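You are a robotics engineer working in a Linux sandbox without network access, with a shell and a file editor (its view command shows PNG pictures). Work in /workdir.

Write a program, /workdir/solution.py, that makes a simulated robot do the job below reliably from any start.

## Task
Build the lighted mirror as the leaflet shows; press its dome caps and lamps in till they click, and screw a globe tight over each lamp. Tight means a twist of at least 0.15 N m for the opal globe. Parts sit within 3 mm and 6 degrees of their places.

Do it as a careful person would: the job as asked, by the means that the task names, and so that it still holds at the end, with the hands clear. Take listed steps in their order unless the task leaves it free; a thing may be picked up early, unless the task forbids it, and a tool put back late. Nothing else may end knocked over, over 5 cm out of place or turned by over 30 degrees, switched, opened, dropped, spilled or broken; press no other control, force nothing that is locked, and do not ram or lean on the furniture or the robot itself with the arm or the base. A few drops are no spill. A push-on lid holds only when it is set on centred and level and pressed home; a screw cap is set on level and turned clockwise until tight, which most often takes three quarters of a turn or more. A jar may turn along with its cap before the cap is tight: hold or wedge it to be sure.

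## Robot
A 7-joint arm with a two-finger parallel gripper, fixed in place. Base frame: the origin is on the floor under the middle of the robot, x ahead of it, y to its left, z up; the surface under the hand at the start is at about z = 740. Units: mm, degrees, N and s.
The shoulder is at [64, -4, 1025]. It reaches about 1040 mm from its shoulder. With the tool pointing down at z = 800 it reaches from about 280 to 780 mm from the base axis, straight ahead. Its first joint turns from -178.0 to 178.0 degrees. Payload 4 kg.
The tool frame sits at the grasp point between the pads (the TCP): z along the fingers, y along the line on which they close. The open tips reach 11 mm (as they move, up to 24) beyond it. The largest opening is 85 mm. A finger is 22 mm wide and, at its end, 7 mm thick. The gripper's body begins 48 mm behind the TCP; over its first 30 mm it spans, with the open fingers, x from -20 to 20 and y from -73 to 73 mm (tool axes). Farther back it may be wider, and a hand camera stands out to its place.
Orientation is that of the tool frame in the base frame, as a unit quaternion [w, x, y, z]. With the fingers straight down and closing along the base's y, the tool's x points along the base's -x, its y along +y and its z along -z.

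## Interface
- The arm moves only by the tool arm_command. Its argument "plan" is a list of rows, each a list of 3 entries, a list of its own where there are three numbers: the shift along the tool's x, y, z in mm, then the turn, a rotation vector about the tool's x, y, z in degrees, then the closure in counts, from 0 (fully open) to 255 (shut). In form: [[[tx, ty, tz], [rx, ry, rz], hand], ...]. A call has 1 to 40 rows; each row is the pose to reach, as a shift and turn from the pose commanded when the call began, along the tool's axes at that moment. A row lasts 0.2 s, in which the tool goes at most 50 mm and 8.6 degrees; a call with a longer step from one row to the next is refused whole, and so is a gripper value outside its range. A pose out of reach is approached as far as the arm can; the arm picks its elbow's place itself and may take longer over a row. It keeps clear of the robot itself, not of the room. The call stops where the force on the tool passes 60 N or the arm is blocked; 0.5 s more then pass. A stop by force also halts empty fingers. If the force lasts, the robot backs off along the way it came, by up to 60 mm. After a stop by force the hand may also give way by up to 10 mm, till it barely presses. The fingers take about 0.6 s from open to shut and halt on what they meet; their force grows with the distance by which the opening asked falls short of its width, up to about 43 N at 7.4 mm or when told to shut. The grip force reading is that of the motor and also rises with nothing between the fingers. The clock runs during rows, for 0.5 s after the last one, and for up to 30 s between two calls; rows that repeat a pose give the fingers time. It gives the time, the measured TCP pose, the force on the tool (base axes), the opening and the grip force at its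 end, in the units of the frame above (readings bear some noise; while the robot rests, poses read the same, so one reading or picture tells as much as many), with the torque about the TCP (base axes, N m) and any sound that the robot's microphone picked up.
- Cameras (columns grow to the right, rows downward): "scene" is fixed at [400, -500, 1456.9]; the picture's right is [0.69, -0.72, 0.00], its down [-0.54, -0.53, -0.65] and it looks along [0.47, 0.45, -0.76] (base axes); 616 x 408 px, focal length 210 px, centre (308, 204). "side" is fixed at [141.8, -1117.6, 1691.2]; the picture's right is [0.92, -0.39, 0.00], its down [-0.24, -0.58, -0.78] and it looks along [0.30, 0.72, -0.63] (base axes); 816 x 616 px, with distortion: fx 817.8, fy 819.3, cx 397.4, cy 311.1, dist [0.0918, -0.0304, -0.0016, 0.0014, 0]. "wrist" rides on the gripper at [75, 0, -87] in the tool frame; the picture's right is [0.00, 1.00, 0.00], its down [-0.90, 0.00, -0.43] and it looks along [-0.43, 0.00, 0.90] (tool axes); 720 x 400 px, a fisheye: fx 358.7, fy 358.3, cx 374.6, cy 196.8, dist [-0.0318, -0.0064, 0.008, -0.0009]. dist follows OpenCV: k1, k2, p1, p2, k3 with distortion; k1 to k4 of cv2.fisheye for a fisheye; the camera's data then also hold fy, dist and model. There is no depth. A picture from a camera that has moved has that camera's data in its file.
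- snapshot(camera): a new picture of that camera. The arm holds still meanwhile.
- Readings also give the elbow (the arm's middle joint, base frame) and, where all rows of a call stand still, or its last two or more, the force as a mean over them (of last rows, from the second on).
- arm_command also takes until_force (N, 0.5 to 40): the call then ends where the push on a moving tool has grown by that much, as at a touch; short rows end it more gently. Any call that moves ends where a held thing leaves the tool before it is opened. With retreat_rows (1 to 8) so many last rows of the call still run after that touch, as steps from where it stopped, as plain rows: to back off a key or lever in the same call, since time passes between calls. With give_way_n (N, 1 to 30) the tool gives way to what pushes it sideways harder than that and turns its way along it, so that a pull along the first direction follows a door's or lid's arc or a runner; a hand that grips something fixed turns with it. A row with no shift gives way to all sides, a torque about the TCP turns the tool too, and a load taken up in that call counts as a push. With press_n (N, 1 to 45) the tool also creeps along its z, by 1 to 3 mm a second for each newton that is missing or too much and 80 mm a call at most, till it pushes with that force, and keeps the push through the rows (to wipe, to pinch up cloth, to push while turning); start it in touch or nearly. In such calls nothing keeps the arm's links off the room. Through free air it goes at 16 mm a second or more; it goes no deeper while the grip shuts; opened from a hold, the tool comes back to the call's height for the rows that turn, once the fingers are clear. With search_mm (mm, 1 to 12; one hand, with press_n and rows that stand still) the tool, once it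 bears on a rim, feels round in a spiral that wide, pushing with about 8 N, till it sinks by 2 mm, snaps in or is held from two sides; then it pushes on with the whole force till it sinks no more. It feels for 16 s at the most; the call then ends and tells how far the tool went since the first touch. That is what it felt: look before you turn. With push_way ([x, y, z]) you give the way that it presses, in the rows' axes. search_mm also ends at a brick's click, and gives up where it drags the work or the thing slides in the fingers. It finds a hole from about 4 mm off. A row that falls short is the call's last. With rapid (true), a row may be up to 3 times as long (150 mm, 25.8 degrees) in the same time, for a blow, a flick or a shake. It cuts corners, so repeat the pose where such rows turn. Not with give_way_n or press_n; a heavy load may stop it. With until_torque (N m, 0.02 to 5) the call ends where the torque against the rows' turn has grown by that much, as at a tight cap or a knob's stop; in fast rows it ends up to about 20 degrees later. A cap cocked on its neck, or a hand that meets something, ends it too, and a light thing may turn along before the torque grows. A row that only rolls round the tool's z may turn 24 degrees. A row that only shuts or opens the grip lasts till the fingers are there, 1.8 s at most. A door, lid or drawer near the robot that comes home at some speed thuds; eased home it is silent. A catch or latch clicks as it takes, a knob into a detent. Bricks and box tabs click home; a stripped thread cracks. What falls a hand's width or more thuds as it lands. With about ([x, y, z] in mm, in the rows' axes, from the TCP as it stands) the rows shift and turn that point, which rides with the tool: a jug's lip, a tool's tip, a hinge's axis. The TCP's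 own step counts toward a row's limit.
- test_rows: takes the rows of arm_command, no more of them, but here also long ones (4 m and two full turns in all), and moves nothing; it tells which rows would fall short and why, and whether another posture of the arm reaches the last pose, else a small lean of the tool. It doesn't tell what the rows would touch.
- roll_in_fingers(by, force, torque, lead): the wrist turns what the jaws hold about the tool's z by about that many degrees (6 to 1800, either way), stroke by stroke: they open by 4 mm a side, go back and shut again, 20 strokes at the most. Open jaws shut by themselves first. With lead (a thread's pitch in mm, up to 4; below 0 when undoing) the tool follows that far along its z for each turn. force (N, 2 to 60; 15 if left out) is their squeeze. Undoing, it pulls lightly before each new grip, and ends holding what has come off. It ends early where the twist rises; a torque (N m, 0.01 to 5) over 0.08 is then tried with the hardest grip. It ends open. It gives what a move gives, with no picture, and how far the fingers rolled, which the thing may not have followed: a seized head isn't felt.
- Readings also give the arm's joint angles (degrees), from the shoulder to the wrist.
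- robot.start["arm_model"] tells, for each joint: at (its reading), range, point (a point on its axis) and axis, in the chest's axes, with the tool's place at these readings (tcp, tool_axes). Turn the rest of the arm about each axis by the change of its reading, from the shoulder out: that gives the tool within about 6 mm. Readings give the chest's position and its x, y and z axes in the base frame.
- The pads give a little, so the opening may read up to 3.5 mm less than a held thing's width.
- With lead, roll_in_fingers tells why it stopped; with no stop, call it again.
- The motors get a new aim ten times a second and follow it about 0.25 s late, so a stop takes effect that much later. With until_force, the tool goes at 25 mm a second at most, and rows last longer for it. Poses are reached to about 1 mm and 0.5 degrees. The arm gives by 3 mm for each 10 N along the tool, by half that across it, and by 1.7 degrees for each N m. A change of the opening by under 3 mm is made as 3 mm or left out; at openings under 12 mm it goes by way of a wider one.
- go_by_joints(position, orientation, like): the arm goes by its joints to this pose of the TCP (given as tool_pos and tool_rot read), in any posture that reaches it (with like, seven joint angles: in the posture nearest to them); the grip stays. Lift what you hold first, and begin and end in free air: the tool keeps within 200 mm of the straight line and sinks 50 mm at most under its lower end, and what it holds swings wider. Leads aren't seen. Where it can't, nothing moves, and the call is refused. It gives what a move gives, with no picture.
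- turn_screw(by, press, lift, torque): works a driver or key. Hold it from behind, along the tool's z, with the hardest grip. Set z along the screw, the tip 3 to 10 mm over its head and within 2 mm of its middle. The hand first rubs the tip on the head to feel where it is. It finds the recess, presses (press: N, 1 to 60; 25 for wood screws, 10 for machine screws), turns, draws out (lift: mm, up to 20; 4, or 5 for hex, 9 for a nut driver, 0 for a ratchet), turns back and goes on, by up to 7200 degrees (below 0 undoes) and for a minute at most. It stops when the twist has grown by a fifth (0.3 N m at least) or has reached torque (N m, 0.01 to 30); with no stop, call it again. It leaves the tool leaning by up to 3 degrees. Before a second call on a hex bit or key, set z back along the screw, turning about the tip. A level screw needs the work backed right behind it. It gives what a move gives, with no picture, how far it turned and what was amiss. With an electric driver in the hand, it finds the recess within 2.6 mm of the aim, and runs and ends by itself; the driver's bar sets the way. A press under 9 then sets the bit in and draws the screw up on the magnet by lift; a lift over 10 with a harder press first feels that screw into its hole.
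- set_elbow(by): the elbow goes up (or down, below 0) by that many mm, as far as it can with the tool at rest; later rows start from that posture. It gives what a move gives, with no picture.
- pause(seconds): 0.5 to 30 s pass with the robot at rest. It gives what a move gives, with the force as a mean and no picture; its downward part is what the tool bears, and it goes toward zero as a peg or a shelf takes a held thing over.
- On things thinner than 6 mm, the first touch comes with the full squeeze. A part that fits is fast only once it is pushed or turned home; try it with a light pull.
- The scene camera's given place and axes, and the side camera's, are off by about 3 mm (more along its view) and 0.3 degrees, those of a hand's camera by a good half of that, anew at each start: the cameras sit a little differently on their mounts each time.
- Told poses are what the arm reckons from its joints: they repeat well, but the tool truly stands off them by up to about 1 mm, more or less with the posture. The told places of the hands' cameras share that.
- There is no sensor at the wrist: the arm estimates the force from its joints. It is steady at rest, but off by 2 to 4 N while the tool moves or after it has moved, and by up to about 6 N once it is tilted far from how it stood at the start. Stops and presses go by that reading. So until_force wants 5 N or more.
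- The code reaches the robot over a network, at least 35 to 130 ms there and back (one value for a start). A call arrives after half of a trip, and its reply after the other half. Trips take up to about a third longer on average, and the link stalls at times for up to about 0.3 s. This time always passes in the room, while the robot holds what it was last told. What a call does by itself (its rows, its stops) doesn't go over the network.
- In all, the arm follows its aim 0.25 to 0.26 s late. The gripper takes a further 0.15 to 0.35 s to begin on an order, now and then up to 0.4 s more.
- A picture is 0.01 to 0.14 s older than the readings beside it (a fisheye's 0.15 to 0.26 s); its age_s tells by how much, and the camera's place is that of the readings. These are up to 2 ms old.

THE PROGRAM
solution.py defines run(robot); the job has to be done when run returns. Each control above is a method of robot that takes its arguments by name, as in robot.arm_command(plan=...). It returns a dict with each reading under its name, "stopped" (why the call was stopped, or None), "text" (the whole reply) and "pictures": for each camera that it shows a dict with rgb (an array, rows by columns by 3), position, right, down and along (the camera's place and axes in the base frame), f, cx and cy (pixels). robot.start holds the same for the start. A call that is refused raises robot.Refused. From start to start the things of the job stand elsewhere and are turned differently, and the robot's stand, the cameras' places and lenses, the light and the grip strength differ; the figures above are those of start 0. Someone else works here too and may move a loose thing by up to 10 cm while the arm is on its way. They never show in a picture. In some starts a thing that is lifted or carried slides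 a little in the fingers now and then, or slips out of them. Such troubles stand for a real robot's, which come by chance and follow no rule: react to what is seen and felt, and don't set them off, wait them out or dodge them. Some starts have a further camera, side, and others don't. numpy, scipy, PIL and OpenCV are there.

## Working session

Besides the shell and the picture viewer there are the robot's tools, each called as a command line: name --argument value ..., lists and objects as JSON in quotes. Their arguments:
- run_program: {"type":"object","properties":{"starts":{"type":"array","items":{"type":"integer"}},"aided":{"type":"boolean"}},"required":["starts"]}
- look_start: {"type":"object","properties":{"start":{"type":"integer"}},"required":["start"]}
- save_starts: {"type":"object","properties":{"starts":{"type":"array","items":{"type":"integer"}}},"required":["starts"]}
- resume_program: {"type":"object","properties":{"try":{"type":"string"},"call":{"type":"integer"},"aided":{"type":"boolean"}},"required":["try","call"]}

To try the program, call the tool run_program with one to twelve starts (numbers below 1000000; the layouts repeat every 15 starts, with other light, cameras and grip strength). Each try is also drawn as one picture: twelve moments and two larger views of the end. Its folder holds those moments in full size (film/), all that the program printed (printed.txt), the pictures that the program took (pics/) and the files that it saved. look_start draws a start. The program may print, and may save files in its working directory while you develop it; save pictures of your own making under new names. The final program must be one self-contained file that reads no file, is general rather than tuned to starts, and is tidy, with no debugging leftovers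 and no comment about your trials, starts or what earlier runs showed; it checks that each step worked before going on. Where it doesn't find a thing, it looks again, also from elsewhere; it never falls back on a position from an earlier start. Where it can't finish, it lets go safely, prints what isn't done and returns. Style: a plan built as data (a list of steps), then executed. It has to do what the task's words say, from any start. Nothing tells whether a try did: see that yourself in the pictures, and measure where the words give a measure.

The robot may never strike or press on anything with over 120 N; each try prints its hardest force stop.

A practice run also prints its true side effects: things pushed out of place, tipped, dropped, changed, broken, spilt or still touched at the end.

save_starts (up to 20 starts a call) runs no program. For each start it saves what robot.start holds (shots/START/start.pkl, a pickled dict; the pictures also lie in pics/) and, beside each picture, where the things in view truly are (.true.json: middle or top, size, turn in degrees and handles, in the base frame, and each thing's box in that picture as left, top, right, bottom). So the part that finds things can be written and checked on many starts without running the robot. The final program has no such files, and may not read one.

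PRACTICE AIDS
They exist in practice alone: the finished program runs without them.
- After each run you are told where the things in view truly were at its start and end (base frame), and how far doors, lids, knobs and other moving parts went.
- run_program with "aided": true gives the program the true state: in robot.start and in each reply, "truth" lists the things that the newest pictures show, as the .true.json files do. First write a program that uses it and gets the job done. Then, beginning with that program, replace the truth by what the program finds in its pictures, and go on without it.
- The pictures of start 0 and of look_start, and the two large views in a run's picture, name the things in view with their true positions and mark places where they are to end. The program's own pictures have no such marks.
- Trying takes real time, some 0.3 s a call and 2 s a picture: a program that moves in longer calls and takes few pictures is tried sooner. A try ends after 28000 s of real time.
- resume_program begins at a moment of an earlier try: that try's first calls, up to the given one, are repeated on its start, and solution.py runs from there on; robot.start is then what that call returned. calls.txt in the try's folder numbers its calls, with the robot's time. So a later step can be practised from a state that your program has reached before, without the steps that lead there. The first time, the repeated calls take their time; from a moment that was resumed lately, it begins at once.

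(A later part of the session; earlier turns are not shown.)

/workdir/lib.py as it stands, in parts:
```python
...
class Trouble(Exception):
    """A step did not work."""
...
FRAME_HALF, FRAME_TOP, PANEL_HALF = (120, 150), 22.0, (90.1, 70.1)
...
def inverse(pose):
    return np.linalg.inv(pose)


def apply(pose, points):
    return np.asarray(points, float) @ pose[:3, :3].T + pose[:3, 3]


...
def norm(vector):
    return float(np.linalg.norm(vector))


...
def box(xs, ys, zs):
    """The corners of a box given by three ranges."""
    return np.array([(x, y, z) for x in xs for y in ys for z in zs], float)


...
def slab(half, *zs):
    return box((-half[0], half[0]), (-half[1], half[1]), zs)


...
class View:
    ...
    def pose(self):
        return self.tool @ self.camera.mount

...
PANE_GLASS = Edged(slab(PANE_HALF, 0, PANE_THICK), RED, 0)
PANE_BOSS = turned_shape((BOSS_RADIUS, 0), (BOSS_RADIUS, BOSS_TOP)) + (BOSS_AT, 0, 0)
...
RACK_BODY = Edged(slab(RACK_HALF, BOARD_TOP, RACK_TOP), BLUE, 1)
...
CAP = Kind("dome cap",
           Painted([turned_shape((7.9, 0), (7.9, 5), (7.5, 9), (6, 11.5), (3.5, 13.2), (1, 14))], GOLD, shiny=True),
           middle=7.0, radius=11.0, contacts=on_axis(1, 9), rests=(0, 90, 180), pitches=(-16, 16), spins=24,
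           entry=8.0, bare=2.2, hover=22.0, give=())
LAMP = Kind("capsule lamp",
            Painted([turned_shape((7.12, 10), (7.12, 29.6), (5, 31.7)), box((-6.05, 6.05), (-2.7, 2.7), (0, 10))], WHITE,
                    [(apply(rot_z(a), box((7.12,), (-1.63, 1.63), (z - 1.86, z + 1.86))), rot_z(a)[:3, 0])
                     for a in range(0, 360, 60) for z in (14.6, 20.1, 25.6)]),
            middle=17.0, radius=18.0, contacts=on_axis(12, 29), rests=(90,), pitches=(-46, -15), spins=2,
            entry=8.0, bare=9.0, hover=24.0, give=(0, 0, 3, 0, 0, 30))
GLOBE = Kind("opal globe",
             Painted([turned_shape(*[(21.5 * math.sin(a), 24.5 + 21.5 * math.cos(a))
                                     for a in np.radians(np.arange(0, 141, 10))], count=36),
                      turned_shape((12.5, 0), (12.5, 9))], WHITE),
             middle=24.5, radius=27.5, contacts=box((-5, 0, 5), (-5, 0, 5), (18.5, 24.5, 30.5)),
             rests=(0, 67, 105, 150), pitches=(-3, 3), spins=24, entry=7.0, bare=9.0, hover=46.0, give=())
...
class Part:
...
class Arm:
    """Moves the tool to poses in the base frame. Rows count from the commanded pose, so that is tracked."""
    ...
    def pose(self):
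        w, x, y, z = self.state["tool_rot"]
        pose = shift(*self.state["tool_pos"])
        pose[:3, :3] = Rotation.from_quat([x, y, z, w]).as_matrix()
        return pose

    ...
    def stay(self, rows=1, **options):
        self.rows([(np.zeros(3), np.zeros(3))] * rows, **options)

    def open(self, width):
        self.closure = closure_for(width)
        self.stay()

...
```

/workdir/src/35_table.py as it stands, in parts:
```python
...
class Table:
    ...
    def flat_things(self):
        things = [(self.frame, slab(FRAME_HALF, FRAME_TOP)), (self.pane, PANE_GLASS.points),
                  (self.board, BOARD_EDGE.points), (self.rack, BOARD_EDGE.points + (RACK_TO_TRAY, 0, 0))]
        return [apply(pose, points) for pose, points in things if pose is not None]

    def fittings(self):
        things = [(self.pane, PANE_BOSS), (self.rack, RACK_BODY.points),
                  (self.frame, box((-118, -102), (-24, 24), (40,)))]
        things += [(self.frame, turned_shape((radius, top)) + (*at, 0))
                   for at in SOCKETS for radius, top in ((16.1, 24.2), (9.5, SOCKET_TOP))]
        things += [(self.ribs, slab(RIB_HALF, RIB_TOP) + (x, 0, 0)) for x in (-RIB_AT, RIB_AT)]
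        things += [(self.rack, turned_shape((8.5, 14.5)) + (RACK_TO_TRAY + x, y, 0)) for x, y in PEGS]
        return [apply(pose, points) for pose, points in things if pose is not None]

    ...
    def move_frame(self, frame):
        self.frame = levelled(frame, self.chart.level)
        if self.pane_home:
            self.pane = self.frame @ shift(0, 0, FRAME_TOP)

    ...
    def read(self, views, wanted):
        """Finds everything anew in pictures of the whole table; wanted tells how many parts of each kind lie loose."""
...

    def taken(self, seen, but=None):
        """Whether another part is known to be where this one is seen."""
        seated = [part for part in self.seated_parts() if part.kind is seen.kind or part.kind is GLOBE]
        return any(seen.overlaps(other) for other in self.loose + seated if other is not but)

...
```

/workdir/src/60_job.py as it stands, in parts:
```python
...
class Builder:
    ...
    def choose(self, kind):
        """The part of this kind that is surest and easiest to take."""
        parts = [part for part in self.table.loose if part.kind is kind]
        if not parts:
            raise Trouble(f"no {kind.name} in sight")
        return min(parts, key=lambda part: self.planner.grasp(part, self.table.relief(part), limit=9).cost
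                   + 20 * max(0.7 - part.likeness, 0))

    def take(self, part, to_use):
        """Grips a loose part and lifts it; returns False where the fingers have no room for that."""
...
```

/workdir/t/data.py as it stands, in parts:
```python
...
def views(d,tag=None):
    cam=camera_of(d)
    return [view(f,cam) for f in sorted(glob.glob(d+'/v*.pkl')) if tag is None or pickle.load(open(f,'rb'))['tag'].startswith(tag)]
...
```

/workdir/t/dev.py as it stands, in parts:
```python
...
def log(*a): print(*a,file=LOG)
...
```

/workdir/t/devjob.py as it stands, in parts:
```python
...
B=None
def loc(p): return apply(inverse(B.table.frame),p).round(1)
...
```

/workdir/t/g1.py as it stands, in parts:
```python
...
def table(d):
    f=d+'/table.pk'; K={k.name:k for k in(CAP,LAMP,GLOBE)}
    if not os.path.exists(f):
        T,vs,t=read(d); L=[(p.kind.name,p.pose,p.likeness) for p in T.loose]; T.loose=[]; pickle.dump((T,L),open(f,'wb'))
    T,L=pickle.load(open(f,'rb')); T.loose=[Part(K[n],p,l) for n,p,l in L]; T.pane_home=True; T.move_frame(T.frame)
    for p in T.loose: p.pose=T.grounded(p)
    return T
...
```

```bash
cd /workdir && python3 - <<'E'
from t.ed import *
sub('src/35_table.py',"""        things = [(self.frame, slab(FRAME_HALF, FRAME_TOP)), (self.pane, PANE_GLASS.points),
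""","""        things = [(self.frame, slab(FRAME_HALF, FRAME_TOP)), (self.pane, PANE_GLASS.points), (self.pane, PANE_BOSS),
""")
sub('src/35_table.py',"""        things = [(self.pane, PANE_BOSS), (self.rack, RACK_BODY.points),
                  (self.frame, box((-118, -102), (-24, 24), (40,)))]
""","""        things = [(self.rack, RACK_BODY.points), (self.frame, box((-118, -102), (-24, 24), (40,)))]
""")
sub('src/35_table.py',"""    def taken(self, seen, but=None):""","""    def on_frame(self, part):
        return bool(np.all(np.abs(apply(inverse(self.frame), part.centre)[:2]) < FRAME_HALF))

    def taken(self, seen, but=None):""")
sub('src/60_job.py',"""        \"\"\"The part of this kind that is surest and easiest to take.\"\"\"""","""        \"\"\"The part of this kind that is surest and easiest to take; one that has fallen on the frame goes first.\"\"\"""")
sub('src/60_job.py',"""                   + 20 * max(0.7 - part.likeness, 0))""","""                   + 20 * max(0.7 - part.likeness, 0) - 8 * (self.table.on_frame(part) and not self.planner.whim))""")
E
cat > t/faults2.py <<'E'
_follow=Arm.follow; _rng=[]
def _f(s,poses,rest=2,**o):
    poses=list(poses); h=B.hold if B else None
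    if not _rng: _rng.append(np.random.default_rng(int(abs(s.robot.start['tool_pos'][0])*10)))
    rng=_rng[0]
    if h is not None and h.kind is not None and not o and norm(poses[-1][:2,3]-s.aim[:2,3])>120 and B.table.on_frame(Part(CAP,poses[-1])) and rng.random()<.16:
        share=rng.uniform(.5,1); total=norm(poses[-1][:2,3]-s.aim[:2,3])
        k=next(i for i,p in enumerate(poses) if norm(poses[-1][:2,3]-p[:2,3])<=(1-share)*total)
        _follow(s,poses[:k+1],rest=1); c=s.closure; s.open(h.width+6); s.closure=c; s.stay()
        log('= DROPPED',h.kind and h.kind.name,loc(s.pose[:3,3]))
        raise Trouble('drop')
    return _follow(s,poses,rest,**o)
Arm.follow=_f
E
./mk.sh t/dev.py t/devjob.py t/faults2.py; rm -f runs/*/table.pk; cat t/data.py | head -30; timeout 300 python3 - <<'E'
from t.m3 import *
d='runs/020_start18'; vs=views(d,'survey'); print(len(vs))
T,_,t=read(d); T.pane_home=True; T.move_frame(T.frame)
for k in (2,3):
    T.read(vs[12*k:12*k+12],{CAP:4 if k==2 else 3,LAMP:6,GLOBE:6})
    print([(p.kind.name[-4:],apply(inverse(T.frame),p.centre).round(),round(p.likeness,2),round(p.tilt)) for p in T.loose if p.kind is CAP or p.likeness<.7])
E
```

```text
import sys,glob,pickle,cv2,numpy as np
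sys.path.insert(0,'/workdir'); sys.path.insert(0,'/workdir/t')
from lib import *
from show import sheet
np.set_printoptions(precision=2,suppress=True,linewidth=200)
def tool_of(st):
    w,x,y,z=st['tool_rot']; p=shift(*st['tool_pos']); p[:3,:3]=Rotation.from_quat([x,y,z,w]).as_matrix(); return p
def view(f,cam=None):
    o=pickle.load(open(f,'rb')); T=tool_of(o['state'])
    v=View(cam or Camera(o['picture'],T),cv2.imread(f[:-3]+'png')[:,:,::-1],T,o['state']['width']); v.tag=o['tag']; v.truth=o['truth']; v.name=f; v.state=o['state']; return v
def camera_of(d):
    import os
    if os.path.exists(d+'/cam.pk'):
        cam=Camera.__new__(Camera); vars(cam).update(pickle.load(open(d+'/cam.pk','rb'))); return cam
    c=d+'/camera.pkl'
    if os.path.exists(c): return pickle.load(open(c,'rb'))
    fs=sorted(glob.glob(d+'/v*.pkl'))[:9]; cam=view(fs[0]).camera; vs=[view(f,cam) for f in fs]
    calibrate(vs); cam.wood=wood_colour(vs); pickle.dump(cam,open(c,'wb')); return cam
def views(d,tag=None):
    cam=camera_of(d)
    return [view(f,cam) for f in sorted(glob.glob(d+'/v*.pkl')) if tag is None or pickle.load(open(f,'rb'))['tag'].startswith(tag)]
def crop(v,pt,r=40,s=4,img=None):
    c=np.round(v.project(pt)).astype(int); im=np.pad(v.rgb if img is None else img,((200,200),(200,200),(0,0)))
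    c=np.clip(c,-100,[800,500])
    return cv2.resize(im[c[1]+200-r:c[1]+200+r,c[0]+200-r:c[0]+200+r],None,fx=s,fy=s,interpolation=cv2.INTER_CUBIC)

def overlay(v,pts,s=2,col=(0,255,0),im=None):
    if im is None: im=cv2.resize(v.rgb,None,fx=s,fy=s,interpolation=cv2.INTER_CUBIC)
    for p in pts: cv2.circle(im,tuple(np.round(((p+.5)*s-.5)*16).astype(int)),12,col,-1,cv2.LINE_AA,4)
    return im
78
[('lobe', array([ -6., 618.,  33.]), 0.69, 62), (' cap', array([-225., -391.,    9.]), 0.98, 0), (' cap', array([-231., -126.,    8.]), 0.97, 0), (' cap', array([-134., -445.,    9.]), 0.95, 0), (' cap', array([  70., -378.,   14.]), 0.93, 0)]
[(' cap', array([  70., -379.,   15.]), 0.98, 0), (' cap', array([-136., -446.,    5.]), 0.98, 0), (' cap', array([-45., -16.,  55.]), 0.59, 0)]
```

run_program --starts '[30,35,37,39,40,41,43,44,32,33,42]' --aided true

```text
start 30: the program ran to its end; ended at 3043 s after 1785 calls; force stops 0; side effects: none; picture: runs/021_start30/film.png
truly, at the start (base frame, mm): mirror frame middle [619.0, -105.0, 757.0], turned -90.0 degrees; mirror pane middle [595.0, -370.0, 767.0], turned -90.0 degrees; dome cap middle [685.0, -544.0, 747.0], turned -87.0 degrees; dome cap middle [765.0, -417.0, 747.0], turned 152.0 degrees; dome cap middle [421.0, -502.0, 747.0], turned -66.0 degrees; dome cap middle [819.0, -344.0, 747.0], turned -104.0 degrees; capsule lamp middle [766.0, 192.0, 747.0], turned 166.0 degrees; capsule lamp middle [622.0, 338.0, 747.0], turned 171.0 degrees; capsule lamp middle [692.0, 328.0, 747.0], turned -45.0 degrees; capsule lamp middle [451.0, -27.0, 747.0], turned 151.0 degrees; capsule lamp middle [757.0, 244.0, 747.0], turned -69.0 degrees; capsule lamp middle [497.0, 313.0, 755.0],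 turned -33.0 degrees; opal globe middle [613.0, 271.0, 771.0], turned -90.0 degrees; opal globe middle [613.0, 197.0, 771.0], turned -90.0 degrees; opal globe middle [437.0, 80.0, 763.0], turned 170.0 degrees; opal globe middle [583.0, 118.0, 771.0], turned -147.0 degrees
truly, at the end (base frame, mm): mirror frame middle [615.0, -105.0, 757.0], turned -91.0 degrees; mirror pane middle [615.0, -104.0, 773.0], turned -91.0 degrees; dome cap middle [694.0, -166.0, 773.0], turned 135.0 degrees; dome cap middle [696.0, -46.0, 773.0], turned -104.0 degrees; dome cap middle [536.0, -43.0, 773.0], turned 140.0 degrees; dome cap middle [534.0, -163.0, 773.0], turned 151.0 degrees; capsule lamp middle [699.0, 8.0, 782.0], turned -92.0 degrees; capsule lamp middle [617.0, 9.0, 782.0], turned 89.0 degrees; capsule lamp middle [613.0, -219.0, 782.0], turned 89.0 degrees; capsule lamp middle [695.0, -220.0, 782.0], turned 88.0 degrees; capsule lamp middle [535.0, 11.0, 782.0], turned -92.0 degrees; capsule lamp middle [531.0, -217.0, 782.0], turned -90.0 degrees; opal globe middle [699.0, 8.0, 789.0], turned 19.0 degrees; opal globe middle [614.0, -142.0, 789.0], turned -54.0 degrees; opal globe middle [613.0, -219.0, 789.0], turned -96.0 degrees; opal globe middle [695.0, -220.0, 789.0], turned -52.0 degrees
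Trouble: drop.
Trouble: no room for the fingers round the dome cap.
Trouble: what the hand held has slipped out.
Trouble: no room for the fingers round the dome cap.
Trouble: what the hand held has slipped out.
Trouble: could not get a good hold of a dome cap.
Trouble: drop.
Trouble: drop.
Trouble: the globe does not go over the lamp.
Trouble: drop.
Trouble: the opal globe is not where it was.
Trouble: the opal globe is not where it was.
Trouble: no way to look at a part.
Trouble: the opal globe is not where it was.
Trouble: the opal globe is not where it was.
Trouble: the opal globe is not where it was.
Trouble: no way to look at a part.
Trouble: the opal globe is not where it was.
Not done: screw on globe 6.

start 35: the program ran to its end; ended at 2538 s after 1474 calls; force stops 0; side effects: none; picture: runs/021_start35/film.png
truly, at the start (base frame, mm): mirror frame middle [433.0, -444.0, 757.0], turned -134.0 degrees; mirror pane middle [230.0, -612.0, 767.0], turned -135.0 degrees; dome cap middle [120.0, -495.0, 747.0], turned 119.0 degrees; dome cap middle [346.0, -757.0, 747.0], turned 107.0 degrees; dome cap middle [67.0, -675.0, 747.0], turned 2.0 degrees; dome cap middle [-19.0, -594.0, 747.0], turned 109.0 degrees; capsule lamp middle [490.0, -179.0, 751.0], turned 109.0 degrees; capsule lamp middle [780.0, -312.0, 747.0], turned 153.0 degrees; capsule lamp middle [655.0, -330.0, 755.0], turned -20.0 degrees; capsule lamp middle [523.0, -138.0, 747.0], turned 64.0 degrees; capsule lamp middle [484.0, -274.0, 747.0], turned -136.0 degrees; capsule lamp middle [594.0, -53.0, 747.0], turned 92.0 degrees; opal globe middle [685.0, -170.0, 771.0], turned -135.0 degrees; opal globe middle [633.0, -223.0, 771.0], turned -135.0 degrees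; opal globe middle [596.0, -299.0, 771.0], turned -64.0 degrees; opal globe middle [866.0, -118.0, 761.0], turned -73.0 degrees
truly, at the end (base frame, mm): mirror frame middle [433.0, -442.0, 757.0], turned -133.0 degrees; mirror pane middle [433.0, -443.0, 773.0], turned -134.0 degrees; dome cap middle [450.0, -541.0, 773.0], turned 61.0 degrees; dome cap middle [334.0, -431.0, 773.0], turned 153.0 degrees; dome cap middle [416.0, -344.0, 773.0], turned -132.0 degrees; dome cap middle [533.0, -454.0, 773.0], turned 170.0 degrees; capsule lamp middle [571.0, -416.0, 782.0], turned -130.0 degrees; capsule lamp middle [355.0, -525.0, 782.0], turned 45.0 degrees; capsule lamp middle [512.0, -360.0, 782.0], turned -133.0 degrees; capsule lamp middle [295.0, -469.0, 782.0], turned 46.0 degrees; capsule lamp middle [452.0, -303.0, 782.0], turned -133.0 degrees; capsule lamp middle [414.0, -581.0, 782.0], turned 47.0 degrees; opal globe middle [571.0, -416.0, 789.0], turned -54.0 degrees; opal globe middle [414.0, -581.0, 789.0], turned -83.0 degrees; opal globe middle [475.0, -487.0, 789.0], turned -31.0 degrees; opal globe middle [512.0, -360.0, 789.0], turned -142.0 degrees
Trouble: the capsule lamp is not where it was.
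Trouble: drop.
Trouble: drop.
Trouble: no room for the fingers round the opal globe.
Trouble: the opal globe is not where it was.
Trouble: the opal globe is not where it was.
Trouble: the opal globe is not where it was.
Trouble: the opal globe is not where it was.
Trouble: the opal globe is not where it was.
Trouble: the opal globe is not where it was.
Trouble: the opal globe is not where it was.
Trouble: the opal globe is not where it was.
Trouble: the opal globe is not where it was.
Trouble: the opal globe is not where it was.
Trouble: the opal globe is not where it was.
Trouble: the opal globe is not where it was.
Not done: screw on globe 6.

start 37: the program ran to its end; ended at 1532 s after 979 calls; force stops 0; side effects: none; picture: runs/021_start37/film.png
truly, at the start (base frame, mm): mirror frame middle [569.0, -104.0, 757.0], turned -90.0 degrees; mirror pane middle [609.0, -372.0, 767.0], turned -89.0 degrees; dome cap middle [467.0, -372.0, 747.0], turned 13.0 degrees; dome cap middle [612.0, -475.0, 755.0], turned 128.0 degrees; dome cap middle [443.0, -564.0, 747.0], turned -26.0 degrees; dome cap middle [738.0, -450.0, 747.0], turned 159.0 degrees; capsule lamp middle [691.0, 220.0, 755.0], turned 180.0 degrees; capsule lamp middle [443.0, 183.0, 747.0], turned -129.0 degrees; capsule lamp middle [755.0, 233.0, 747.0], turned -97.0 degrees; capsule lamp middle [501.0, 341.0, 747.0], turned 46.0 degrees; capsule lamp middle [756.0, 164.0, 747.0], turned 151.0 degrees; capsule lamp middle [653.0, 209.0, 755.0], turned 22.0 degrees; opal globe middle [605.0, 264.0, 771.0], turned -90.0 degrees; opal globe middle [605.0, 190.0, 771.0], turned -90.0 degrees; opal globe middle [347.0, 156.0, 763.0], turned 77.0 degrees; opal globe middle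 [699.0, 296.0, 771.0], turned -173.0 degrees
truly, at the end (base frame, mm): mirror frame middle [569.0, -104.0, 757.0], turned -90.0 degrees; mirror pane middle [568.0, -103.0, 773.0], turned -90.0 degrees; dome cap middle [649.0, -44.0, 773.0], turned -119.0 degrees; dome cap middle [489.0, -43.0, 773.0], turned -129.0 degrees; dome cap middle [649.0, -164.0, 773.0], turned 41.0 degrees; dome cap middle [489.0, -163.0, 773.0], turned 83.0 degrees; capsule lamp middle [651.0, 10.0, 782.0], turned 90.0 degrees; capsule lamp middle [651.0, -218.0, 782.0], turned -90.0 degrees; capsule lamp middle [619.0, -32.0, 773.0], turned -161.0 degrees; capsule lamp middle [569.0, 10.0, 782.0], turned 90.0 degrees; capsule lamp middle [569.0, -218.0, 782.0], turned 90.0 degrees; capsule lamp middle [487.0, -217.0, 782.0], turned 90.0 degrees; opal globe middle [605.0, 264.0, 771.0], turned -90.0 degrees; opal globe middle [605.0, 190.0, 771.0], turned -90.0 degrees; opal globe middle [347.0, 156.0, 763.0], turned 77.0 degrees; opal globe middle [699.0, 296.0, 771.0], turned -173.0 degrees
Trouble: drop.
Trouble: drop.
Trouble: drop.
Trouble: the capsule lamp is not where it was.
Trouble: no room for the fingers round the capsule lamp.
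Trouble: the capsule lamp is not where it was.
Trouble: the capsule lamp is not where it was.
Trouble: the capsule lamp is not where it was.
Trouble: the capsule lamp is not where it was.
Trouble: the capsule lamp is not where it was.
Trouble: the capsule lamp is not where it was.
Not done: press in lamp 6; screw on globe 1; screw on globe 2; screw on globe 3; screw on globe 4; screw on globe 5; screw on globe 6.

start 39: the program ran to its end; ended at 1288 s after 785 calls; force stops 0; side effects: none; picture: runs/021_start39/film.png
truly, at the start (base frame, mm): mirror frame middle [600.0, 45.0, 757.0], turned -90.0 degrees; mirror pane middle [606.0, -250.0, 767.0], turned -90.0 degrees; dome cap middle [423.0, -92.0, 747.0], turned 117.0 degrees; dome cap middle [470.0, -420.0, 747.0], turned -106.0 degrees; dome cap middle [412.0, -356.0, 747.0], turned 97.0 degrees; dome cap middle [390.0, -137.0, 747.0], turned 170.0 degrees; capsule lamp middle [588.0, 291.0, 755.0], turned 104.0 degrees; capsule lamp middle [547.0, 366.0, 755.0], turned -89.0 degrees; capsule lamp middle [507.0, 229.0, 755.0], turned 73.0 degrees; capsule lamp middle [455.0, 71.0, 747.0], turned -100.0 degrees; capsule lamp middle [461.0, 393.0, 747.0], turned 95.0 degrees; capsule lamp middle [777.0, 374.0, 747.0], turned -85.0 degrees; opal globe middle [605.0, 414.0, 771.0], turned -90.0 degrees; opal globe middle [605.0, 340.0, 771.0], turned -90.0 degrees; opal globe middle [332.0, 408.0, 763.0], turned 55.0 degrees; opal globe middle [719.0, 512.0, 763.0], turned 111.0 degrees
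truly, at the end (base frame, mm): mirror frame middle [600.0, 45.0, 757.0], turned -90.0 degrees; mirror pane middle [601.0, 45.0, 773.0], turned -90.0 degrees; dome cap middle [520.0, 105.0, 773.0], turned -153.0 degrees; dome cap middle [680.0, 105.0, 773.0], turned -16.0 degrees; dome cap middle [680.0, -15.0, 773.0], turned 98.0 degrees; dome cap middle [520.0, -15.0, 773.0], turned 75.0 degrees; capsule lamp middle [682.0, 159.0, 782.0], turned -90.0 degrees; capsule lamp middle [600.0, -69.0, 782.0], turned 90.0 degrees; capsule lamp middle [600.0, 159.0, 782.0], turned -90.0 degrees; capsule lamp middle [518.0, -69.0, 782.0], turned -93.0 degrees; capsule lamp middle [682.0, -69.0, 782.0], turned 92.0 degrees; capsule lamp middle [105.0, -180.0, 53.0], turned 125.0 degrees; opal globe middle [605.0, 414.0, 771.0], turned -90.0 degrees; opal globe middle [605.0, 340.0, 771.0], turned -90.0 degrees; opal globe middle [332.0, 408.0, 763.0], turned 55.0 degrees; opal globe middle [719.0, 512.0, 763.0], turned 111.0 degrees
Trouble: drop.
Trouble: drop.
Trouble: drop.
Trouble: the hand has slid off the place.
Trouble: the capsule lamp is not where it was.
Trouble: the capsule lamp is not where it was.
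Trouble: the capsule lamp is not where it was.
Trouble: the capsule lamp is not where it was.
Trouble: no room for the fingers round the capsule lamp.
Not done: press in lamp 5; press in lamp 6; screw on globe 1; screw on globe 2; screw on globe 3; screw on globe 4; screw on globe 5; screw on globe 6.

start 40: the program ran to its end; ended at 1506 s after 972 calls; force stops 0; side effects: none; picture: runs/021_start40/film.png
truly, at the start (base frame, mm): mirror frame middle [600.0, -5.0, 757.0], turned -90.0 degrees; mirror pane middle [595.0, -270.0, 767.0], turned -90.0 degrees; dome cap middle [806.0, -308.0, 747.0], turned -100.0 degrees; dome cap middle [450.0, -472.0, 747.0], turned 51.0 degrees; dome cap middle [426.0, -143.0, 747.0], turned -32.0 degrees; dome cap middle [458.0, -423.0, 747.0], turned -159.0 degrees; capsule lamp middle [553.0, 279.0, 755.0], turned -22.0 degrees; capsule lamp middle [588.0, 267.0, 755.0], turned -93.0 degrees; capsule lamp middle [445.0, 395.0, 747.0], turned 45.0 degrees; capsule lamp middle [457.0, 368.0, 747.0], turned -22.0 degrees; capsule lamp middle [458.0, 58.0, 747.0], turned 83.0 degrees; capsule lamp middle [463.0, 289.0, 747.0], turned 97.0 degrees; opal globe middle [605.0, 364.0, 771.0], turned -90.0 degrees; opal globe middle [605.0, 290.0, 771.0], turned -90.0 degrees; opal globe middle [870.0, 221.0, 763.0], turned 142.0 degrees; opal globe middle [837.0, 362.0, 763.0], turned -116.0 degrees
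truly, at the end (base frame, mm): mirror frame middle [600.0, -5.0, 757.0], turned -90.0 degrees; mirror pane middle [601.0, -5.0, 773.0], turned -90.0 degrees; dome cap middle [520.0, -65.0, 773.0], turned 63.0 degrees; dome cap middle [680.0, -65.0, 773.0], turned 52.0 degrees; dome cap middle [520.0, 55.0, 773.0], turned 59.0 degrees; dome cap middle [680.0, 55.0, 773.0], turned -127.0 degrees; capsule lamp middle [600.0, 109.0, 782.0], turned 90.0 degrees; capsule lamp middle [518.0, -119.0, 782.0], turned 90.0 degrees; capsule lamp middle [682.0, -119.0, 782.0], turned 90.0 degrees; capsule lamp middle [569.0, 40.0, 773.0], turned 178.0 degrees; capsule lamp middle [560.0, 12.0, 791.0], turned 36.0 degrees; capsule lamp middle [682.0, 109.0, 782.0], turned -90.0 degrees; opal globe middle [605.0, 364.0, 771.0], turned -90.0 degrees; opal globe middle [605.0, 290.0, 771.0], turned -90.0 degrees; opal globe middle [870.0, 221.0, 763.0], turned 142.0 degrees; opal globe middle [837.0, 362.0, 763.0], turned -116.0 degrees
Trouble: drop.
Trouble: the capsule lamp did not click.
Trouble: drop.
Trouble: drop.
Trouble: the capsule lamp is not where it was.
Trouble: the capsule lamp is not where it was.
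Trouble: the capsule lamp is not where it was.
Trouble: the capsule lamp is not where it was.
Trouble: the capsule lamp is not where it was.
Trouble: the capsule lamp is not where it was.
Trouble: the capsule lamp is not where it was.
Trouble: the capsule lamp is not where it was.
Not done: press in lamp 5; press in lamp 6; screw on globe 1; screw on globe 2; screw on globe 3; screw on globe 4; screw on globe 5; screw on globe 6.

start 41: the program ran to its end; ended at 2373 s after 1471 calls; force stops 0; side effects: none; picture: runs/021_start41/film.png
truly, at the start (base frame, mm): mirror frame middle [569.0, 41.0, 757.0], turned -88.0 degrees; mirror pane middle [595.0, -220.0, 767.0], turned -90.0 degrees; dome cap middle [727.0, -137.0, 747.0], turned -135.0 degrees; dome cap middle [578.0, -395.0, 747.0], turned -145.0 degrees; dome cap middle [405.0, -160.0, 747.0], turned -139.0 degrees; dome cap middle [821.0, -280.0, 747.0], turned -57.0 degrees; capsule lamp middle [656.0, 228.0, 755.0], turned 47.0 degrees; capsule lamp middle [597.0, 229.0, 755.0], turned -142.0 degrees; capsule lamp middle [477.0, 466.0, 747.0], turned 119.0 degrees; capsule lamp middle [586.0, 290.0, 755.0], turned 88.0 degrees; capsule lamp middle [460.0, 393.0, 747.0], turned 66.0 degrees; capsule lamp middle [725.0, 232.0, 747.0], turned -9.0 degrees; opal globe middle [605.0, 414.0, 771.0], turned -90.0 degrees; opal globe middle [605.0, 340.0, 771.0], turned -90.0 degrees; opal globe middle [844.0, 328.0, 763.0], turned -154.0 degrees; opal globe middle [531.0, 521.0, 763.0], turned -108.0 degrees
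truly, at the end (base frame, mm): mirror frame middle [568.0, 41.0, 757.0], turned -88.0 degrees; mirror pane middle [568.0, 41.0, 773.0], turned -88.0 degrees; dome cap middle [486.0, 98.0, 773.0], turned -44.0 degrees; dome cap middle [650.0, -17.0, 773.0], turned 137.0 degrees; dome cap middle [646.0, 103.0, 773.0], turned 24.0 degrees; dome cap middle [490.0, -22.0, 773.0], turned -116.0 degrees; capsule lamp middle [653.0, -71.0, 782.0], turned -89.0 degrees; capsule lamp middle [647.0, 157.0, 782.0], turned -88.0 degrees; capsule lamp middle [489.0, -76.0, 782.0], turned 92.0 degrees; capsule lamp middle [565.0, 155.0, 782.0], turned 90.0 degrees; capsule lamp middle [571.0, -73.0, 782.0], turned 93.0 degrees; capsule lamp middle [483.0, 152.0, 782.0], turned 92.0 degrees; opal globe middle [571.0, -73.0, 789.0], turned -39.0 degrees; opal globe middle [580.0, 39.0, 789.0], turned -41.0 degrees; opal globe middle [483.0, 152.0, 789.0], turned 136.0 degrees; opal globe middle [565.0, 155.0, 789.0], turned -108.0 degrees
Trouble: drop.
Trouble: drop.
Trouble: drop.
Trouble: drop.
Trouble: the globe does not go over the lamp.
Trouble: drop.
Trouble: the opal globe is not where it was.
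Trouble: the opal globe is not where it was.
Trouble: the opal globe is not where it was.
Trouble: no room for the fingers round the opal globe.
Trouble: the opal globe is not where it was.
Trouble: no room for the fingers round the opal globe.
Trouble: the opal globe is not where it was.
Trouble: no room for the fingers round the opal globe.
Trouble: no room for the fingers round the opal globe.
Trouble: no room for the fingers round the opal globe.
Not done: screw on globe 6.

start 43: the program ran to its end; ended at 2596 s after 1547 calls; force stops 0; side effects: none; picture: runs/021_start43/film.png
truly, at the start (base frame, mm): mirror frame middle [564.0, -111.0, 757.0], turned -91.0 degrees; mirror pane middle [601.0, -381.0, 767.0], turned -90.0 degrees; dome cap middle [372.0, -413.0, 747.0], turned 22.0 degrees; dome cap middle [633.0, -501.0, 755.0], turned -6.0 degrees; dome cap middle [494.0, -485.0, 755.0], turned 56.0 degrees; dome cap middle [458.0, -411.0, 747.0], turned 0.0 degrees; capsule lamp middle [836.0, 169.0, 747.0], turned -24.0 degrees; capsule lamp middle [676.0, 288.0, 755.0], turned -137.0 degrees; capsule lamp middle [765.0, 293.0, 747.0], turned -153.0 degrees; capsule lamp middle [458.0, 175.0, 747.0], turned -95.0 degrees; capsule lamp middle [673.0, 46.0, 747.0], turned 98.0 degrees; capsule lamp middle [496.0, 173.0, 755.0], turned 16.0 degrees; opal globe middle [605.0, 264.0, 771.0], turned -90.0 degrees; opal globe middle [605.0, 190.0, 771.0], turned -90.0 degrees; opal globe middle [682.0, 141.0, 771.0], turned -81.0 degrees; opal globe middle [585.0, 355.0, 763.0], turned -78.0 degrees
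truly, at the end (base frame, mm): mirror frame middle [562.0, -111.0, 757.0], turned -91.0 degrees; mirror pane middle [562.0, -111.0, 773.0], turned -91.0 degrees; dome cap middle [644.0, -53.0, 773.0], turned 111.0 degrees; dome cap middle [484.0, -49.0, 773.0], turned -41.0 degrees; dome cap middle [641.0, -173.0, 773.0], turned -107.0 degrees; dome cap middle [481.0, -169.0, 773.0], turned 137.0 degrees; capsule lamp middle [559.0, -225.0, 782.0], turned -92.0 degrees; capsule lamp middle [647.0, 1.0, 782.0], turned -94.0 degrees; capsule lamp middle [641.0, -227.0, 782.0], turned 89.0 degrees; capsule lamp middle [477.0, -223.0, 782.0], turned -91.0 degrees; capsule lamp middle [483.0, 5.0, 782.0], turned -92.0 degrees; capsule lamp middle [565.0, 3.0, 782.0], turned -94.0 degrees; opal globe middle [641.0, -227.0, 789.0], turned -25.0 degrees; opal globe middle [647.0, 1.0, 789.0], turned 18.0 degrees; opal globe middle [542.0, -150.0, 788.0], turned 174.0 degrees; opal globe middle [565.0, 3.0, 789.0], turned 27.0 degrees
Trouble: drop.
Trouble: drop.
Trouble: drop.
Trouble: the hand has slid off the place.
Trouble: drop.
Trouble: the capsule lamp is not where it was.
Trouble: drop.
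Trouble: the globe does not go over the lamp.
Trouble: no way to look at a part.
Trouble: no way to look at a part.
Trouble: no way to look at a part.
Trouble: no way to look at a part.
Trouble: no way to look at a part.
Trouble: no way to look at a part.
Trouble: no way to look at a part.
Trouble: the opal globe is not where it was.
Not done: screw on globe 6.

start 44: the program ran to its end; ended at 2047 s after 1289 calls; force stops 0; side effects: none; picture: runs/021_start44/film.png
truly, at the start (base frame, mm): mirror frame middle [597.0, -103.0, 757.0], turned -93.0 degrees; mirror pane middle [595.0, -370.0, 767.0], turned -90.0 degrees; dome cap middle [403.0, -548.0, 747.0], turned -164.0 degrees; dome cap middle [307.0, -416.0, 747.0], turned -89.0 degrees; dome cap middle [533.0, -507.0, 755.0], turned 15.0 degrees; dome cap middle [851.0, -434.0, 747.0], turned -13.0 degrees; capsule lamp middle [492.0, 323.0, 747.0], turned 100.0 degrees; capsule lamp middle [609.0, 367.0, 747.0], turned 47.0 degrees; capsule lamp middle [611.0, 318.0, 747.0], turned -163.0 degrees; capsule lamp middle [454.0, 335.0, 747.0], turned -166.0 degrees; capsule lamp middle [553.0, 345.0, 747.0], turned 119.0 degrees; capsule lamp middle [662.0, 244.0, 755.0], turned 33.0 degrees; opal globe middle [605.0, 264.0, 771.0], turned -90.0 degrees; opal globe middle [605.0, 190.0, 771.0], turned -90.0 degrees; opal globe middle [838.0, 98.0, 761.0], turned 26.0 degrees; opal globe middle [849.0, 165.0, 763.0], turned -30.0 degrees
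truly, at the end (base frame, mm): mirror frame middle [594.0, -103.0, 757.0], turned -93.0 degrees; mirror pane middle [595.0, -103.0, 773.0], turned -93.0 degrees; dome cap middle [671.0, -168.0, 773.0], turned -18.0 degrees; dome cap middle [678.0, -48.0, 773.0], turned -92.0 degrees; dome cap middle [518.0, -39.0, 773.0], turned 100.0 degrees; dome cap middle [511.0, -158.0, 773.0], turned -36.0 degrees; capsule lamp middle [506.0, -212.0, 782.0], turned 86.0 degrees; capsule lamp middle [683.0, 6.0, 782.0], turned -92.0 degrees; capsule lamp middle [588.0, -217.0, 782.0], turned 87.0 degrees; capsule lamp middle [519.0, 15.0, 782.0], turned 86.0 degrees; capsule lamp middle [670.0, -222.0, 782.0], turned 87.0 degrees; capsule lamp middle [601.0, 11.0, 782.0], turned 86.0 degrees; opal globe middle [670.0, -222.0, 789.0], turned -30.0 degrees; opal globe middle [683.0, 6.0, 789.0], turned -84.0 degrees; opal globe middle [838.0, 98.0, 761.0], turned 26.0 degrees; opal globe middle [506.0, -212.0, 789.0], turned -28.0 degrees
Trouble: drop.
Trouble: drop.
Trouble: the globe does not go over the lamp.
Trouble: no room for the fingers round the opal globe.
Trouble: no room for the fingers round the opal globe.
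Trouble: no room for the fingers round the opal globe.
Trouble: no room for the fingers round the opal globe.
Trouble: no room for the fingers round the opal globe.
Trouble: no room for the fingers round the opal globe.
Trouble: no room for the fingers round the opal globe.
Trouble: no room for the fingers round the opal globe.
Not done: screw on globe 6.

start 32: the program ran to its end; ended at 1768 s after 978 calls; force stops 0; side effects: none; picture: runs/021_start32/film.png
truly, at the start (base frame, mm): mirror frame middle [600.0, -5.0, 757.0], turned -90.0 degrees; mirror pane middle [595.0, -270.0, 767.0], turned -90.0 degrees; dome cap middle [619.0, -394.0, 755.0], turned 91.0 degrees; dome cap middle [419.0, -257.0, 747.0], turned 88.0 degrees; dome cap middle [601.0, -480.0, 747.0], turned -155.0 degrees; dome cap middle [409.0, -197.0, 747.0], turned -45.0 degrees; capsule lamp middle [429.0, 212.0, 747.0], turned 36.0 degrees; capsule lamp middle [519.0, 165.0, 751.0], turned -72.0 degrees; capsule lamp middle [472.0, 305.0, 747.0], turned 105.0 degrees; capsule lamp middle [628.0, 452.0, 747.0], turned 149.0 degrees; capsule lamp middle [440.0, 261.0, 747.0], turned -161.0 degrees; capsule lamp middle [672.0, 327.0, 755.0], turned -121.0 degrees; opal globe middle [605.0, 364.0, 771.0], turned -90.0 degrees; opal globe middle [605.0, 290.0, 771.0], turned -90.0 degrees; opal globe middle [532.0, 472.0, 763.0], turned 95.0 degrees; opal globe middle [356.0, 277.0, 763.0], turned 146.0 degrees
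truly, at the end (base frame, mm): mirror frame middle [599.0, -6.0, 757.0], turned -90.0 degrees; mirror pane middle [600.0, -5.0, 773.0], turned -90.0 degrees; dome cap middle [679.0, -65.0, 773.0], turned 91.0 degrees; dome cap middle [519.0, 54.0, 773.0], turned -123.0 degrees; dome cap middle [519.0, -66.0, 773.0], turned 40.0 degrees; dome cap middle [679.0, 55.0, 773.0], turned 90.0 degrees; capsule lamp middle [681.0, -119.0, 782.0], turned 90.0 degrees; capsule lamp middle [516.0, 108.0, 782.0], turned -90.0 degrees; capsule lamp middle [517.0, -120.0, 782.0], turned 90.0 degrees; capsule lamp middle [598.0, 108.0, 782.0], turned -89.0 degrees; capsule lamp middle [599.0, -120.0, 782.0], turned 89.0 degrees; capsule lamp middle [680.0, 109.0, 782.0], turned -90.0 degrees; opal globe middle [599.0, -120.0, 789.0], turned -144.0 degrees; opal globe middle [681.0, -119.0, 789.0], turned -11.0 degrees; opal globe middle [517.0, -120.0, 789.0], turned 42.0 degrees; opal globe middle [680.0, 109.0, 789.0], turned 40.0 degrees
Trouble: drop.
Trouble: no room for the fingers round the dome cap.
Trouble: drop.
Trouble: the globe does not go over the lamp.
The mirror is built.

start 33: the program ran to its end; ended at 1286 s after 808 calls; force stops 0; side effects: none; picture: runs/021_start33/film.png
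truly, at the start (base frame, mm): mirror frame middle [649.0, -152.0, 757.0], turned -85.0 degrees; mirror pane middle [662.0, -422.0, 767.0], turned -92.0 degrees; dome cap middle [747.0, -525.0, 755.0], turned -27.0 degrees; dome cap middle [452.0, -560.0, 747.0], turned 123.0 degrees; dome cap middle [428.0, -295.0, 747.0], turned 71.0 degrees; dome cap middle [548.0, -607.0, 747.0], turned 96.0 degrees; capsule lamp middle [729.0, 188.0, 755.0], turned -88.0 degrees; capsule lamp middle [474.0, 219.0, 747.0], turned -115.0 degrees; capsule lamp middle [548.0, 290.0, 747.0], turned -61.0 degrees; capsule lamp middle [500.0, 109.0, 747.0], turned -141.0 degrees; capsule lamp middle [547.0, 175.0, 755.0], turned -79.0 degrees; capsule lamp middle [510.0, 220.0, 747.0], turned 106.0 degrees; opal globe middle [655.0, 214.0, 771.0], turned -90.0 degrees; opal globe middle [655.0, 140.0, 771.0], turned -90.0 degrees; opal globe middle [387.0, 81.0, 763.0], turned 45.0 degrees; opal globe middle [375.0, -10.0, 763.0], turned -92.0 degrees
truly, at the end (base frame, mm): mirror frame middle [646.0, -153.0, 757.0], turned -87.0 degrees; mirror pane middle [647.0, -153.0, 773.0], turned -86.0 degrees; dome cap middle [570.0, -217.0, 773.0], turned 144.0 degrees; dome cap middle [730.0, -208.0, 773.0], turned 173.0 degrees; dome cap middle [723.0, -88.0, 773.0], turned -165.0 degrees; dome cap middle [563.0, -98.0, 773.0], turned -169.0 degrees; capsule lamp middle [639.0, -39.0, 782.0], turned -86.0 degrees; capsule lamp middle [653.0, -266.0, 782.0], turned 94.0 degrees; capsule lamp middle [721.0, -34.0, 782.0], turned 93.0 degrees; capsule lamp middle [648.0, -96.0, 773.0], turned -47.0 degrees; capsule lamp middle [571.0, -271.0, 782.0], turned 95.0 degrees; capsule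 lamp middle [735.0, -261.0, 782.0], turned 92.0 degrees; opal globe middle [655.0, 214.0, 771.0], turned -90.0 degrees; opal globe middle [655.0, 140.0, 771.0], turned -90.0 degrees; opal globe middle [387.0, 81.0, 763.0], turned 45.0 degrees; opal globe middle [375.0, -10.0, 763.0], turned -92.0 degrees
Trouble: drop.
Trouble: the capsule lamp is not where it was.
Trouble: the capsule lamp is not where it was.
Trouble: the capsule lamp is not where it was.
Trouble: the capsule lamp is not where it was.
Trouble: the capsule lamp is not where it was.
Trouble: the capsule lamp is not where it was.
Trouble: the capsule lamp is not where it was.
Trouble: no room for the fingers round the capsule lamp.
Not done: press in lamp 6; screw on globe 1; screw on globe 2; screw on globe 3; screw on globe 4; screw on globe 5; screw on globe 6.

start 42: the program ran to its end; ended at 2073 s after 1297 calls; force stops 0; side effects: none; picture: runs/021_start42/film.png
truly, at the start (base frame, mm): mirror frame middle [600.0, 45.0, 757.0], turned -90.0 degrees; mirror pane middle [595.0, -220.0, 767.0], turned -90.0 degrees; dome cap middle [421.0, -209.0, 747.0], turned 144.0 degrees; dome cap middle [644.0, -419.0, 747.0], turned 21.0 degrees; dome cap middle [503.0, -448.0, 747.0], turned 33.0 degrees; dome cap middle [674.0, -381.0, 747.0], turned 42.0 degrees; capsule lamp middle [498.0, 299.0, 755.0], turned 61.0 degrees; capsule lamp middle [690.0, 430.0, 755.0], turned -63.0 degrees; capsule lamp middle [739.0, 328.0, 747.0], turned 69.0 degrees; capsule lamp middle [447.0, 305.0, 747.0], turned 92.0 degrees; capsule lamp middle [456.0, 410.0, 747.0], turned -134.0 degrees; capsule lamp middle [453.0, 122.0, 747.0], turned 126.0 degrees; opal globe middle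 [605.0, 414.0, 771.0], turned -90.0 degrees; opal globe middle [605.0, 340.0, 771.0], turned -90.0 degrees; opal globe middle [600.0, 240.0, 771.0], turned 52.0 degrees; opal globe middle [362.0, 190.0, 763.0], turned -163.0 degrees
truly, at the end (base frame, mm): mirror frame middle [599.0, 46.0, 757.0], turned -90.0 degrees; mirror pane middle [599.0, 46.0, 773.0], turned -90.0 degrees; dome cap middle [679.0, 106.0, 773.0], turned -155.0 degrees; dome cap middle [519.0, 106.0, 773.0], turned -159.0 degrees; dome cap middle [519.0, -14.0, 773.0], turned 124.0 degrees; dome cap middle [679.0, -14.0, 773.0], turned -167.0 degrees; capsule lamp middle [517.0, 160.0, 782.0], turned -90.0 degrees; capsule lamp middle [599.0, -68.0, 782.0], turned 90.0 degrees; capsule lamp middle [681.0, 160.0, 782.0], turned -90.0 degrees; capsule lamp middle [517.0, -68.0, 782.0], turned 89.0 degrees; capsule lamp middle [681.0, -68.0, 782.0], turned -89.0 degrees; capsule lamp middle [599.0, 160.0, 782.0], turned -91.0 degrees; opal globe middle [517.0, -68.0, 789.0], turned -41.0 degrees; opal globe middle [599.0, -68.0, 789.0], turned -130.0 degrees; opal globe middle [681.0, 160.0, 789.0], turned 178.0 degrees; opal globe middle [599.0, 160.0, 789.0], turned -37.0 degrees
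Trouble: drop.
Trouble: drop.
Trouble: what the hand held has slipped out.
Trouble: what the hand held has slipped out.
Trouble: no room for the fingers round the opal globe.
Trouble: no room for the fingers round the opal globe.
Trouble: no room for the fingers round the opal globe.
Trouble: no room for the fingers round the opal globe.
Trouble: no room for the fingers round the opal globe.
Trouble: no room for the fingers round the opal globe.
Trouble: no room for the fingers round the opal globe.
Trouble: no room for the fingers round the opal globe.
Not done: screw on globe 6.
```

```bash
cd /workdir; F='s/mount \[[^]]*\]//; s/dome cap/c/g; s/capsule lamp/l/g; s/opal globe/g/g; s/array//g; s/= table \[[^]]*\]/T/; s/['"'"',]//g; s/  */ /g'; for s in 39 42 44; do echo "== $s"; awk '/^#/{n=substr($1,2)+0} /DROPPED|TROUBLE|= table|= rake/{print n, $0} /inspected/{l=$0} /TROUBLE/{if(l)print "     last",l; l=""}' runs/021_start$s/log.txt | sed "$F" | cut -c1-170 | head -32; done
```

```text
== 39
27 T [(c 4 4) (l 6 6) (g 6 6)] [] weak []
130 = DROPPED c [-102.7 -79.4 73.6]
130 !!! TROUBLE drop
 last = inspected c [-209.3 -182.3 7. ] tilt 0.0 like 1.00 dTRUE [ 0.7 -0.1 0. ] tilt 0 yaw 170.0
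168 T [(c 1 1) (l 6 6) (g 6 6)] [] weak []
389 = DROPPED l [-113.2 -177.1 78.5]
389 !!! TROUBLE drop
 last = inspected l [-161.4 -320.1 7.3] tilt 90.9 like 0.95 dTRUE [1.4 0.8 0.3] tilt 90 yaw 150.0
429 T [(c 0 0) (l 2 2) (g 6 6)] [] weak []
469 = DROPPED l [-78.6 -95.7 83.8]
469 !!! TROUBLE drop
 last = inspected l [-162.2 -322.5 7.2] tilt 90.7 like 0.92 dTRUE [1. 0.6 0.2] tilt 90 yaw 150.0
513 T [(c 0 0) (l 2 2) (g 6 6)] [] weak []
555 !!! TROUBLE the hand has slid off the place
 last = inspected l [-158.3 278.1 7.3] tilt 90.8 like 0.93 dTRUE [-1.5 1.2 0.3] tilt 90 yaw -120.0
594 T [(c 0 0) (l 2 2) (g 6 6)] [] weak []
600 !!! TROUBLE the l is not where it was
640 T [(c 0 0) (l 2 2) (g 6 6)] [] weak []
646 !!! TROUBLE the l is not where it was
684 T [(c 0 0) (l 2 2) (g 6 6)] [] weak [(l ([ -45.3 -479.6 7.1]) 0.69) (l ([-288.1 355.2 6.1]) 0.64)]
690 !!! TROUBLE the l is not where it was
731 T [(c 0 0) (l 2 2) (g 6 6)] [] weak []
738 !!! TROUBLE the l is not where it was
776 T [(c 0 0) (l 2 2) (g 6 6)] [] weak []
783 !!! TROUBLE no room for the fingers round the l
 last = inspected l [ -61.1 -707.4 8.6] tilt 96.1 like 0.87 dTRUE [ 20.4 -592.6 -33.4] tilt 0 yaw -93.0
== 42
27 T [(c 4 4) (l 6 6) (g 6 6)] [] weak []
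63 = DROPPED c [-20.2 -61.2 78.6]
63 !!! TROUBLE drop
 last = inspected c [-178.1 -254.3 7. ] tilt 0.0 like 1.00 dTRUE [-0.1 -0.3 0. ] tilt 0 yaw 144.0
101 T [(c 4 4) (l 6 6) (g 6 6)] [] weak []
107 = rake 4.76 at [-18.7 -64.1 58.2] head 0 pitch 0 [-12.5 -21.65 0. ]
306 = DROPPED l [ 57.1 141.5 114.3]
306 !!! TROUBLE drop
 last = inspected l [-198.4 283.9 7.4] tilt 91.3 like 0.95 dTRUE [ 1. -1. 0.4] tilt 90 yaw 30.0
348 T [(c 0 0) (l 5 5) (g 6 6)] [] weak []
558 !!! TROUBLE what the hand held has slipped out
 last = inspected l [-105. 254.4 15.2] tilt 90.2 like 0.92 dTRUE [-0.7 -1.1 0.2] tilt 90 yaw 151.0
598 T [(c 0 0) (l 1 1) (g 6 6)] [] weak []
610 !!! TROUBLE what the hand held has slipped out
 last = inspected l [-104.6 255.8 15.1] tilt 90.2 like 0.91 dTRUE [-0.6 -1.1 0.1] tilt 90 yaw 145.0
649 T [(c 0 0) (l 1 1) (g 6 6)] [] weak []
969 !!! TROUBLE no room for the fingers round the g
 last = inspected g [238.7 230.4 22.6] tilt 61.7 like 1.00 dTRUE [157.7 116. -26.4] tilt 0 yaw 178.0
1011 T [(c 0 0) (l 0 0) (g 1 1)] [] weak []
1017 !!! TROUBLE no room for the fingers round the g
 last = inspected g [239.6 229.2 21.5] tilt 116.9 like 0.92 dTRUE [158. 116. -27.5] tilt 0 yaw 178.0
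1056 T [(c 0 0) (l 0 0) (g 1 1)] [] weak []
1062 !!! TROUBLE no room for the fingers round the g
 last = inspected g [239.3 229.4 22.5] tilt 61.9 like 0.99 dTRUE [158.1 115.3 -26.5] tilt 0 yaw 178.0
1103 T [(c 0 0) (l 0 0) (g 1 1)] [] weak []
1109 !!! TROUBLE no room for the fingers round the g
 last = inspected g [237.6 228.7 24.7] tilt 0.0 like 0.92 dTRUE [157. 115. -24.3] tilt 0 yaw 178.0
1149 T [(c 0 0) (l 0 0) (g 1 1)] [] weak []
1156 !!! TROUBLE no room for the fingers round the g
 last = inspected g [237.2 229.2 24.5] tilt 0.0 like 0.85 dTRUE [157.3 116.1 -24.5] tilt 0 yaw 178.0
1194 T [(c 0 0) (l 0 0) (g 1 1)] [] weak []
1200 !!! TROUBLE no room for the fingers round the g
== 44
27 T [(c 4 4) (l 6 6) (g 6 6)] [] weak []
381 = DROPPED l [ -74.1 -157.7 78.4]
381 !!! TROUBLE drop
 last = inspected l [-162.2 -245.5 7.3] tilt 90.9 like 0.89 dTRUE [1.8 1.3 0.3] tilt 90 yaw -30.0
422 T [(c 0 0) (l 2 2) (g 6 6)] [] weak []
601 = DROPPED g [ -0.6 -114.4 114.4]
601 !!! TROUBLE drop
 last = inspected g [ -6.7 292.4 32.5] tilt 0.0 like 0.99 dTRUE [ 0.3 -0.4 1.5] tilt 0 yaw -90.0
639 T [(c 0 0) (l 0 0) (g 5 5)] [] weak []
661 !!! TROUBLE the globe does not go over the lamp
 last = inspected g [ 0.2 -112.4 61.1] tilt 0.0 like 0.74 dTRUE [2.4 1.9 6.1] tilt 0 yaw 7.0
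712 T [(c 0 0) (l 0 0) (g 5 5)] [] weak []
957 !!! TROUBLE no room for the fingers round the g
 last = inspected g [229.3 216. 22.4] tilt 62.4 like 1.00 dTRUE [-1.4 0.2 1.4] tilt 67 yaw 26.0
997 T [(c 0 0) (l 0 0) (g 1 1)] [] weak []
1003 !!! TROUBLE no room for the fingers round the g
 last = inspected g [228.2 215.7 22.6] tilt 61.8 like 0.99 dTRUE [-1.2 0.3 1.6] tilt 67 yaw 26.0
1045 T [(c 0 0) (l 0 0) (g 1 1)] [] weak []
1051 !!! TROUBLE no room for the fingers round the g
 last = inspected g [228.4 214.7 22.5] tilt 62.1 like 0.99 dTRUE [-1.3 -0.4 1.5] tilt 67 yaw 26.0
1090 T [(c 0 0) (l 0 0) (g 1 1)] [] weak []
1096 !!! TROUBLE no room for the fingers round the g
 last = inspected g [228.9 214.8 22.6] tilt 61.9 like 0.99 dTRUE [-0.4 -0.5 1.6] tilt 67 yaw 26.0
1141 T [(c 0 0) (l 0 0) (g 1 1)] [] weak []
1148 !!! TROUBLE no room for the fingers round the g
 last = inspected g [227.8 215.8 22.4] tilt 62.6 like 1.00 dTRUE [-1.2 0. 1.4] tilt 67 yaw 26.0
1189 T [(c 0 0) (l 0 0) (g 1 1)] [] weak []
1195 !!! TROUBLE no room for the fingers round the g
 last = inspected g [228.4 215.7 22.5] tilt 62.2 like 0.99 dTRUE [-1.1 -0.2 1.5] tilt 67 yaw 26.0
1235 T [(c 0 0) (l 0 0) (g 1 1)] [] weak []
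1242 !!! TROUBLE no room for the fingers round the g
 last = inspected g [226.9 215.6 29.7] tilt 154.5 like 0.93 dTRUE [-2.6 1.1 8.7] tilt 67 yaw 26.0
```

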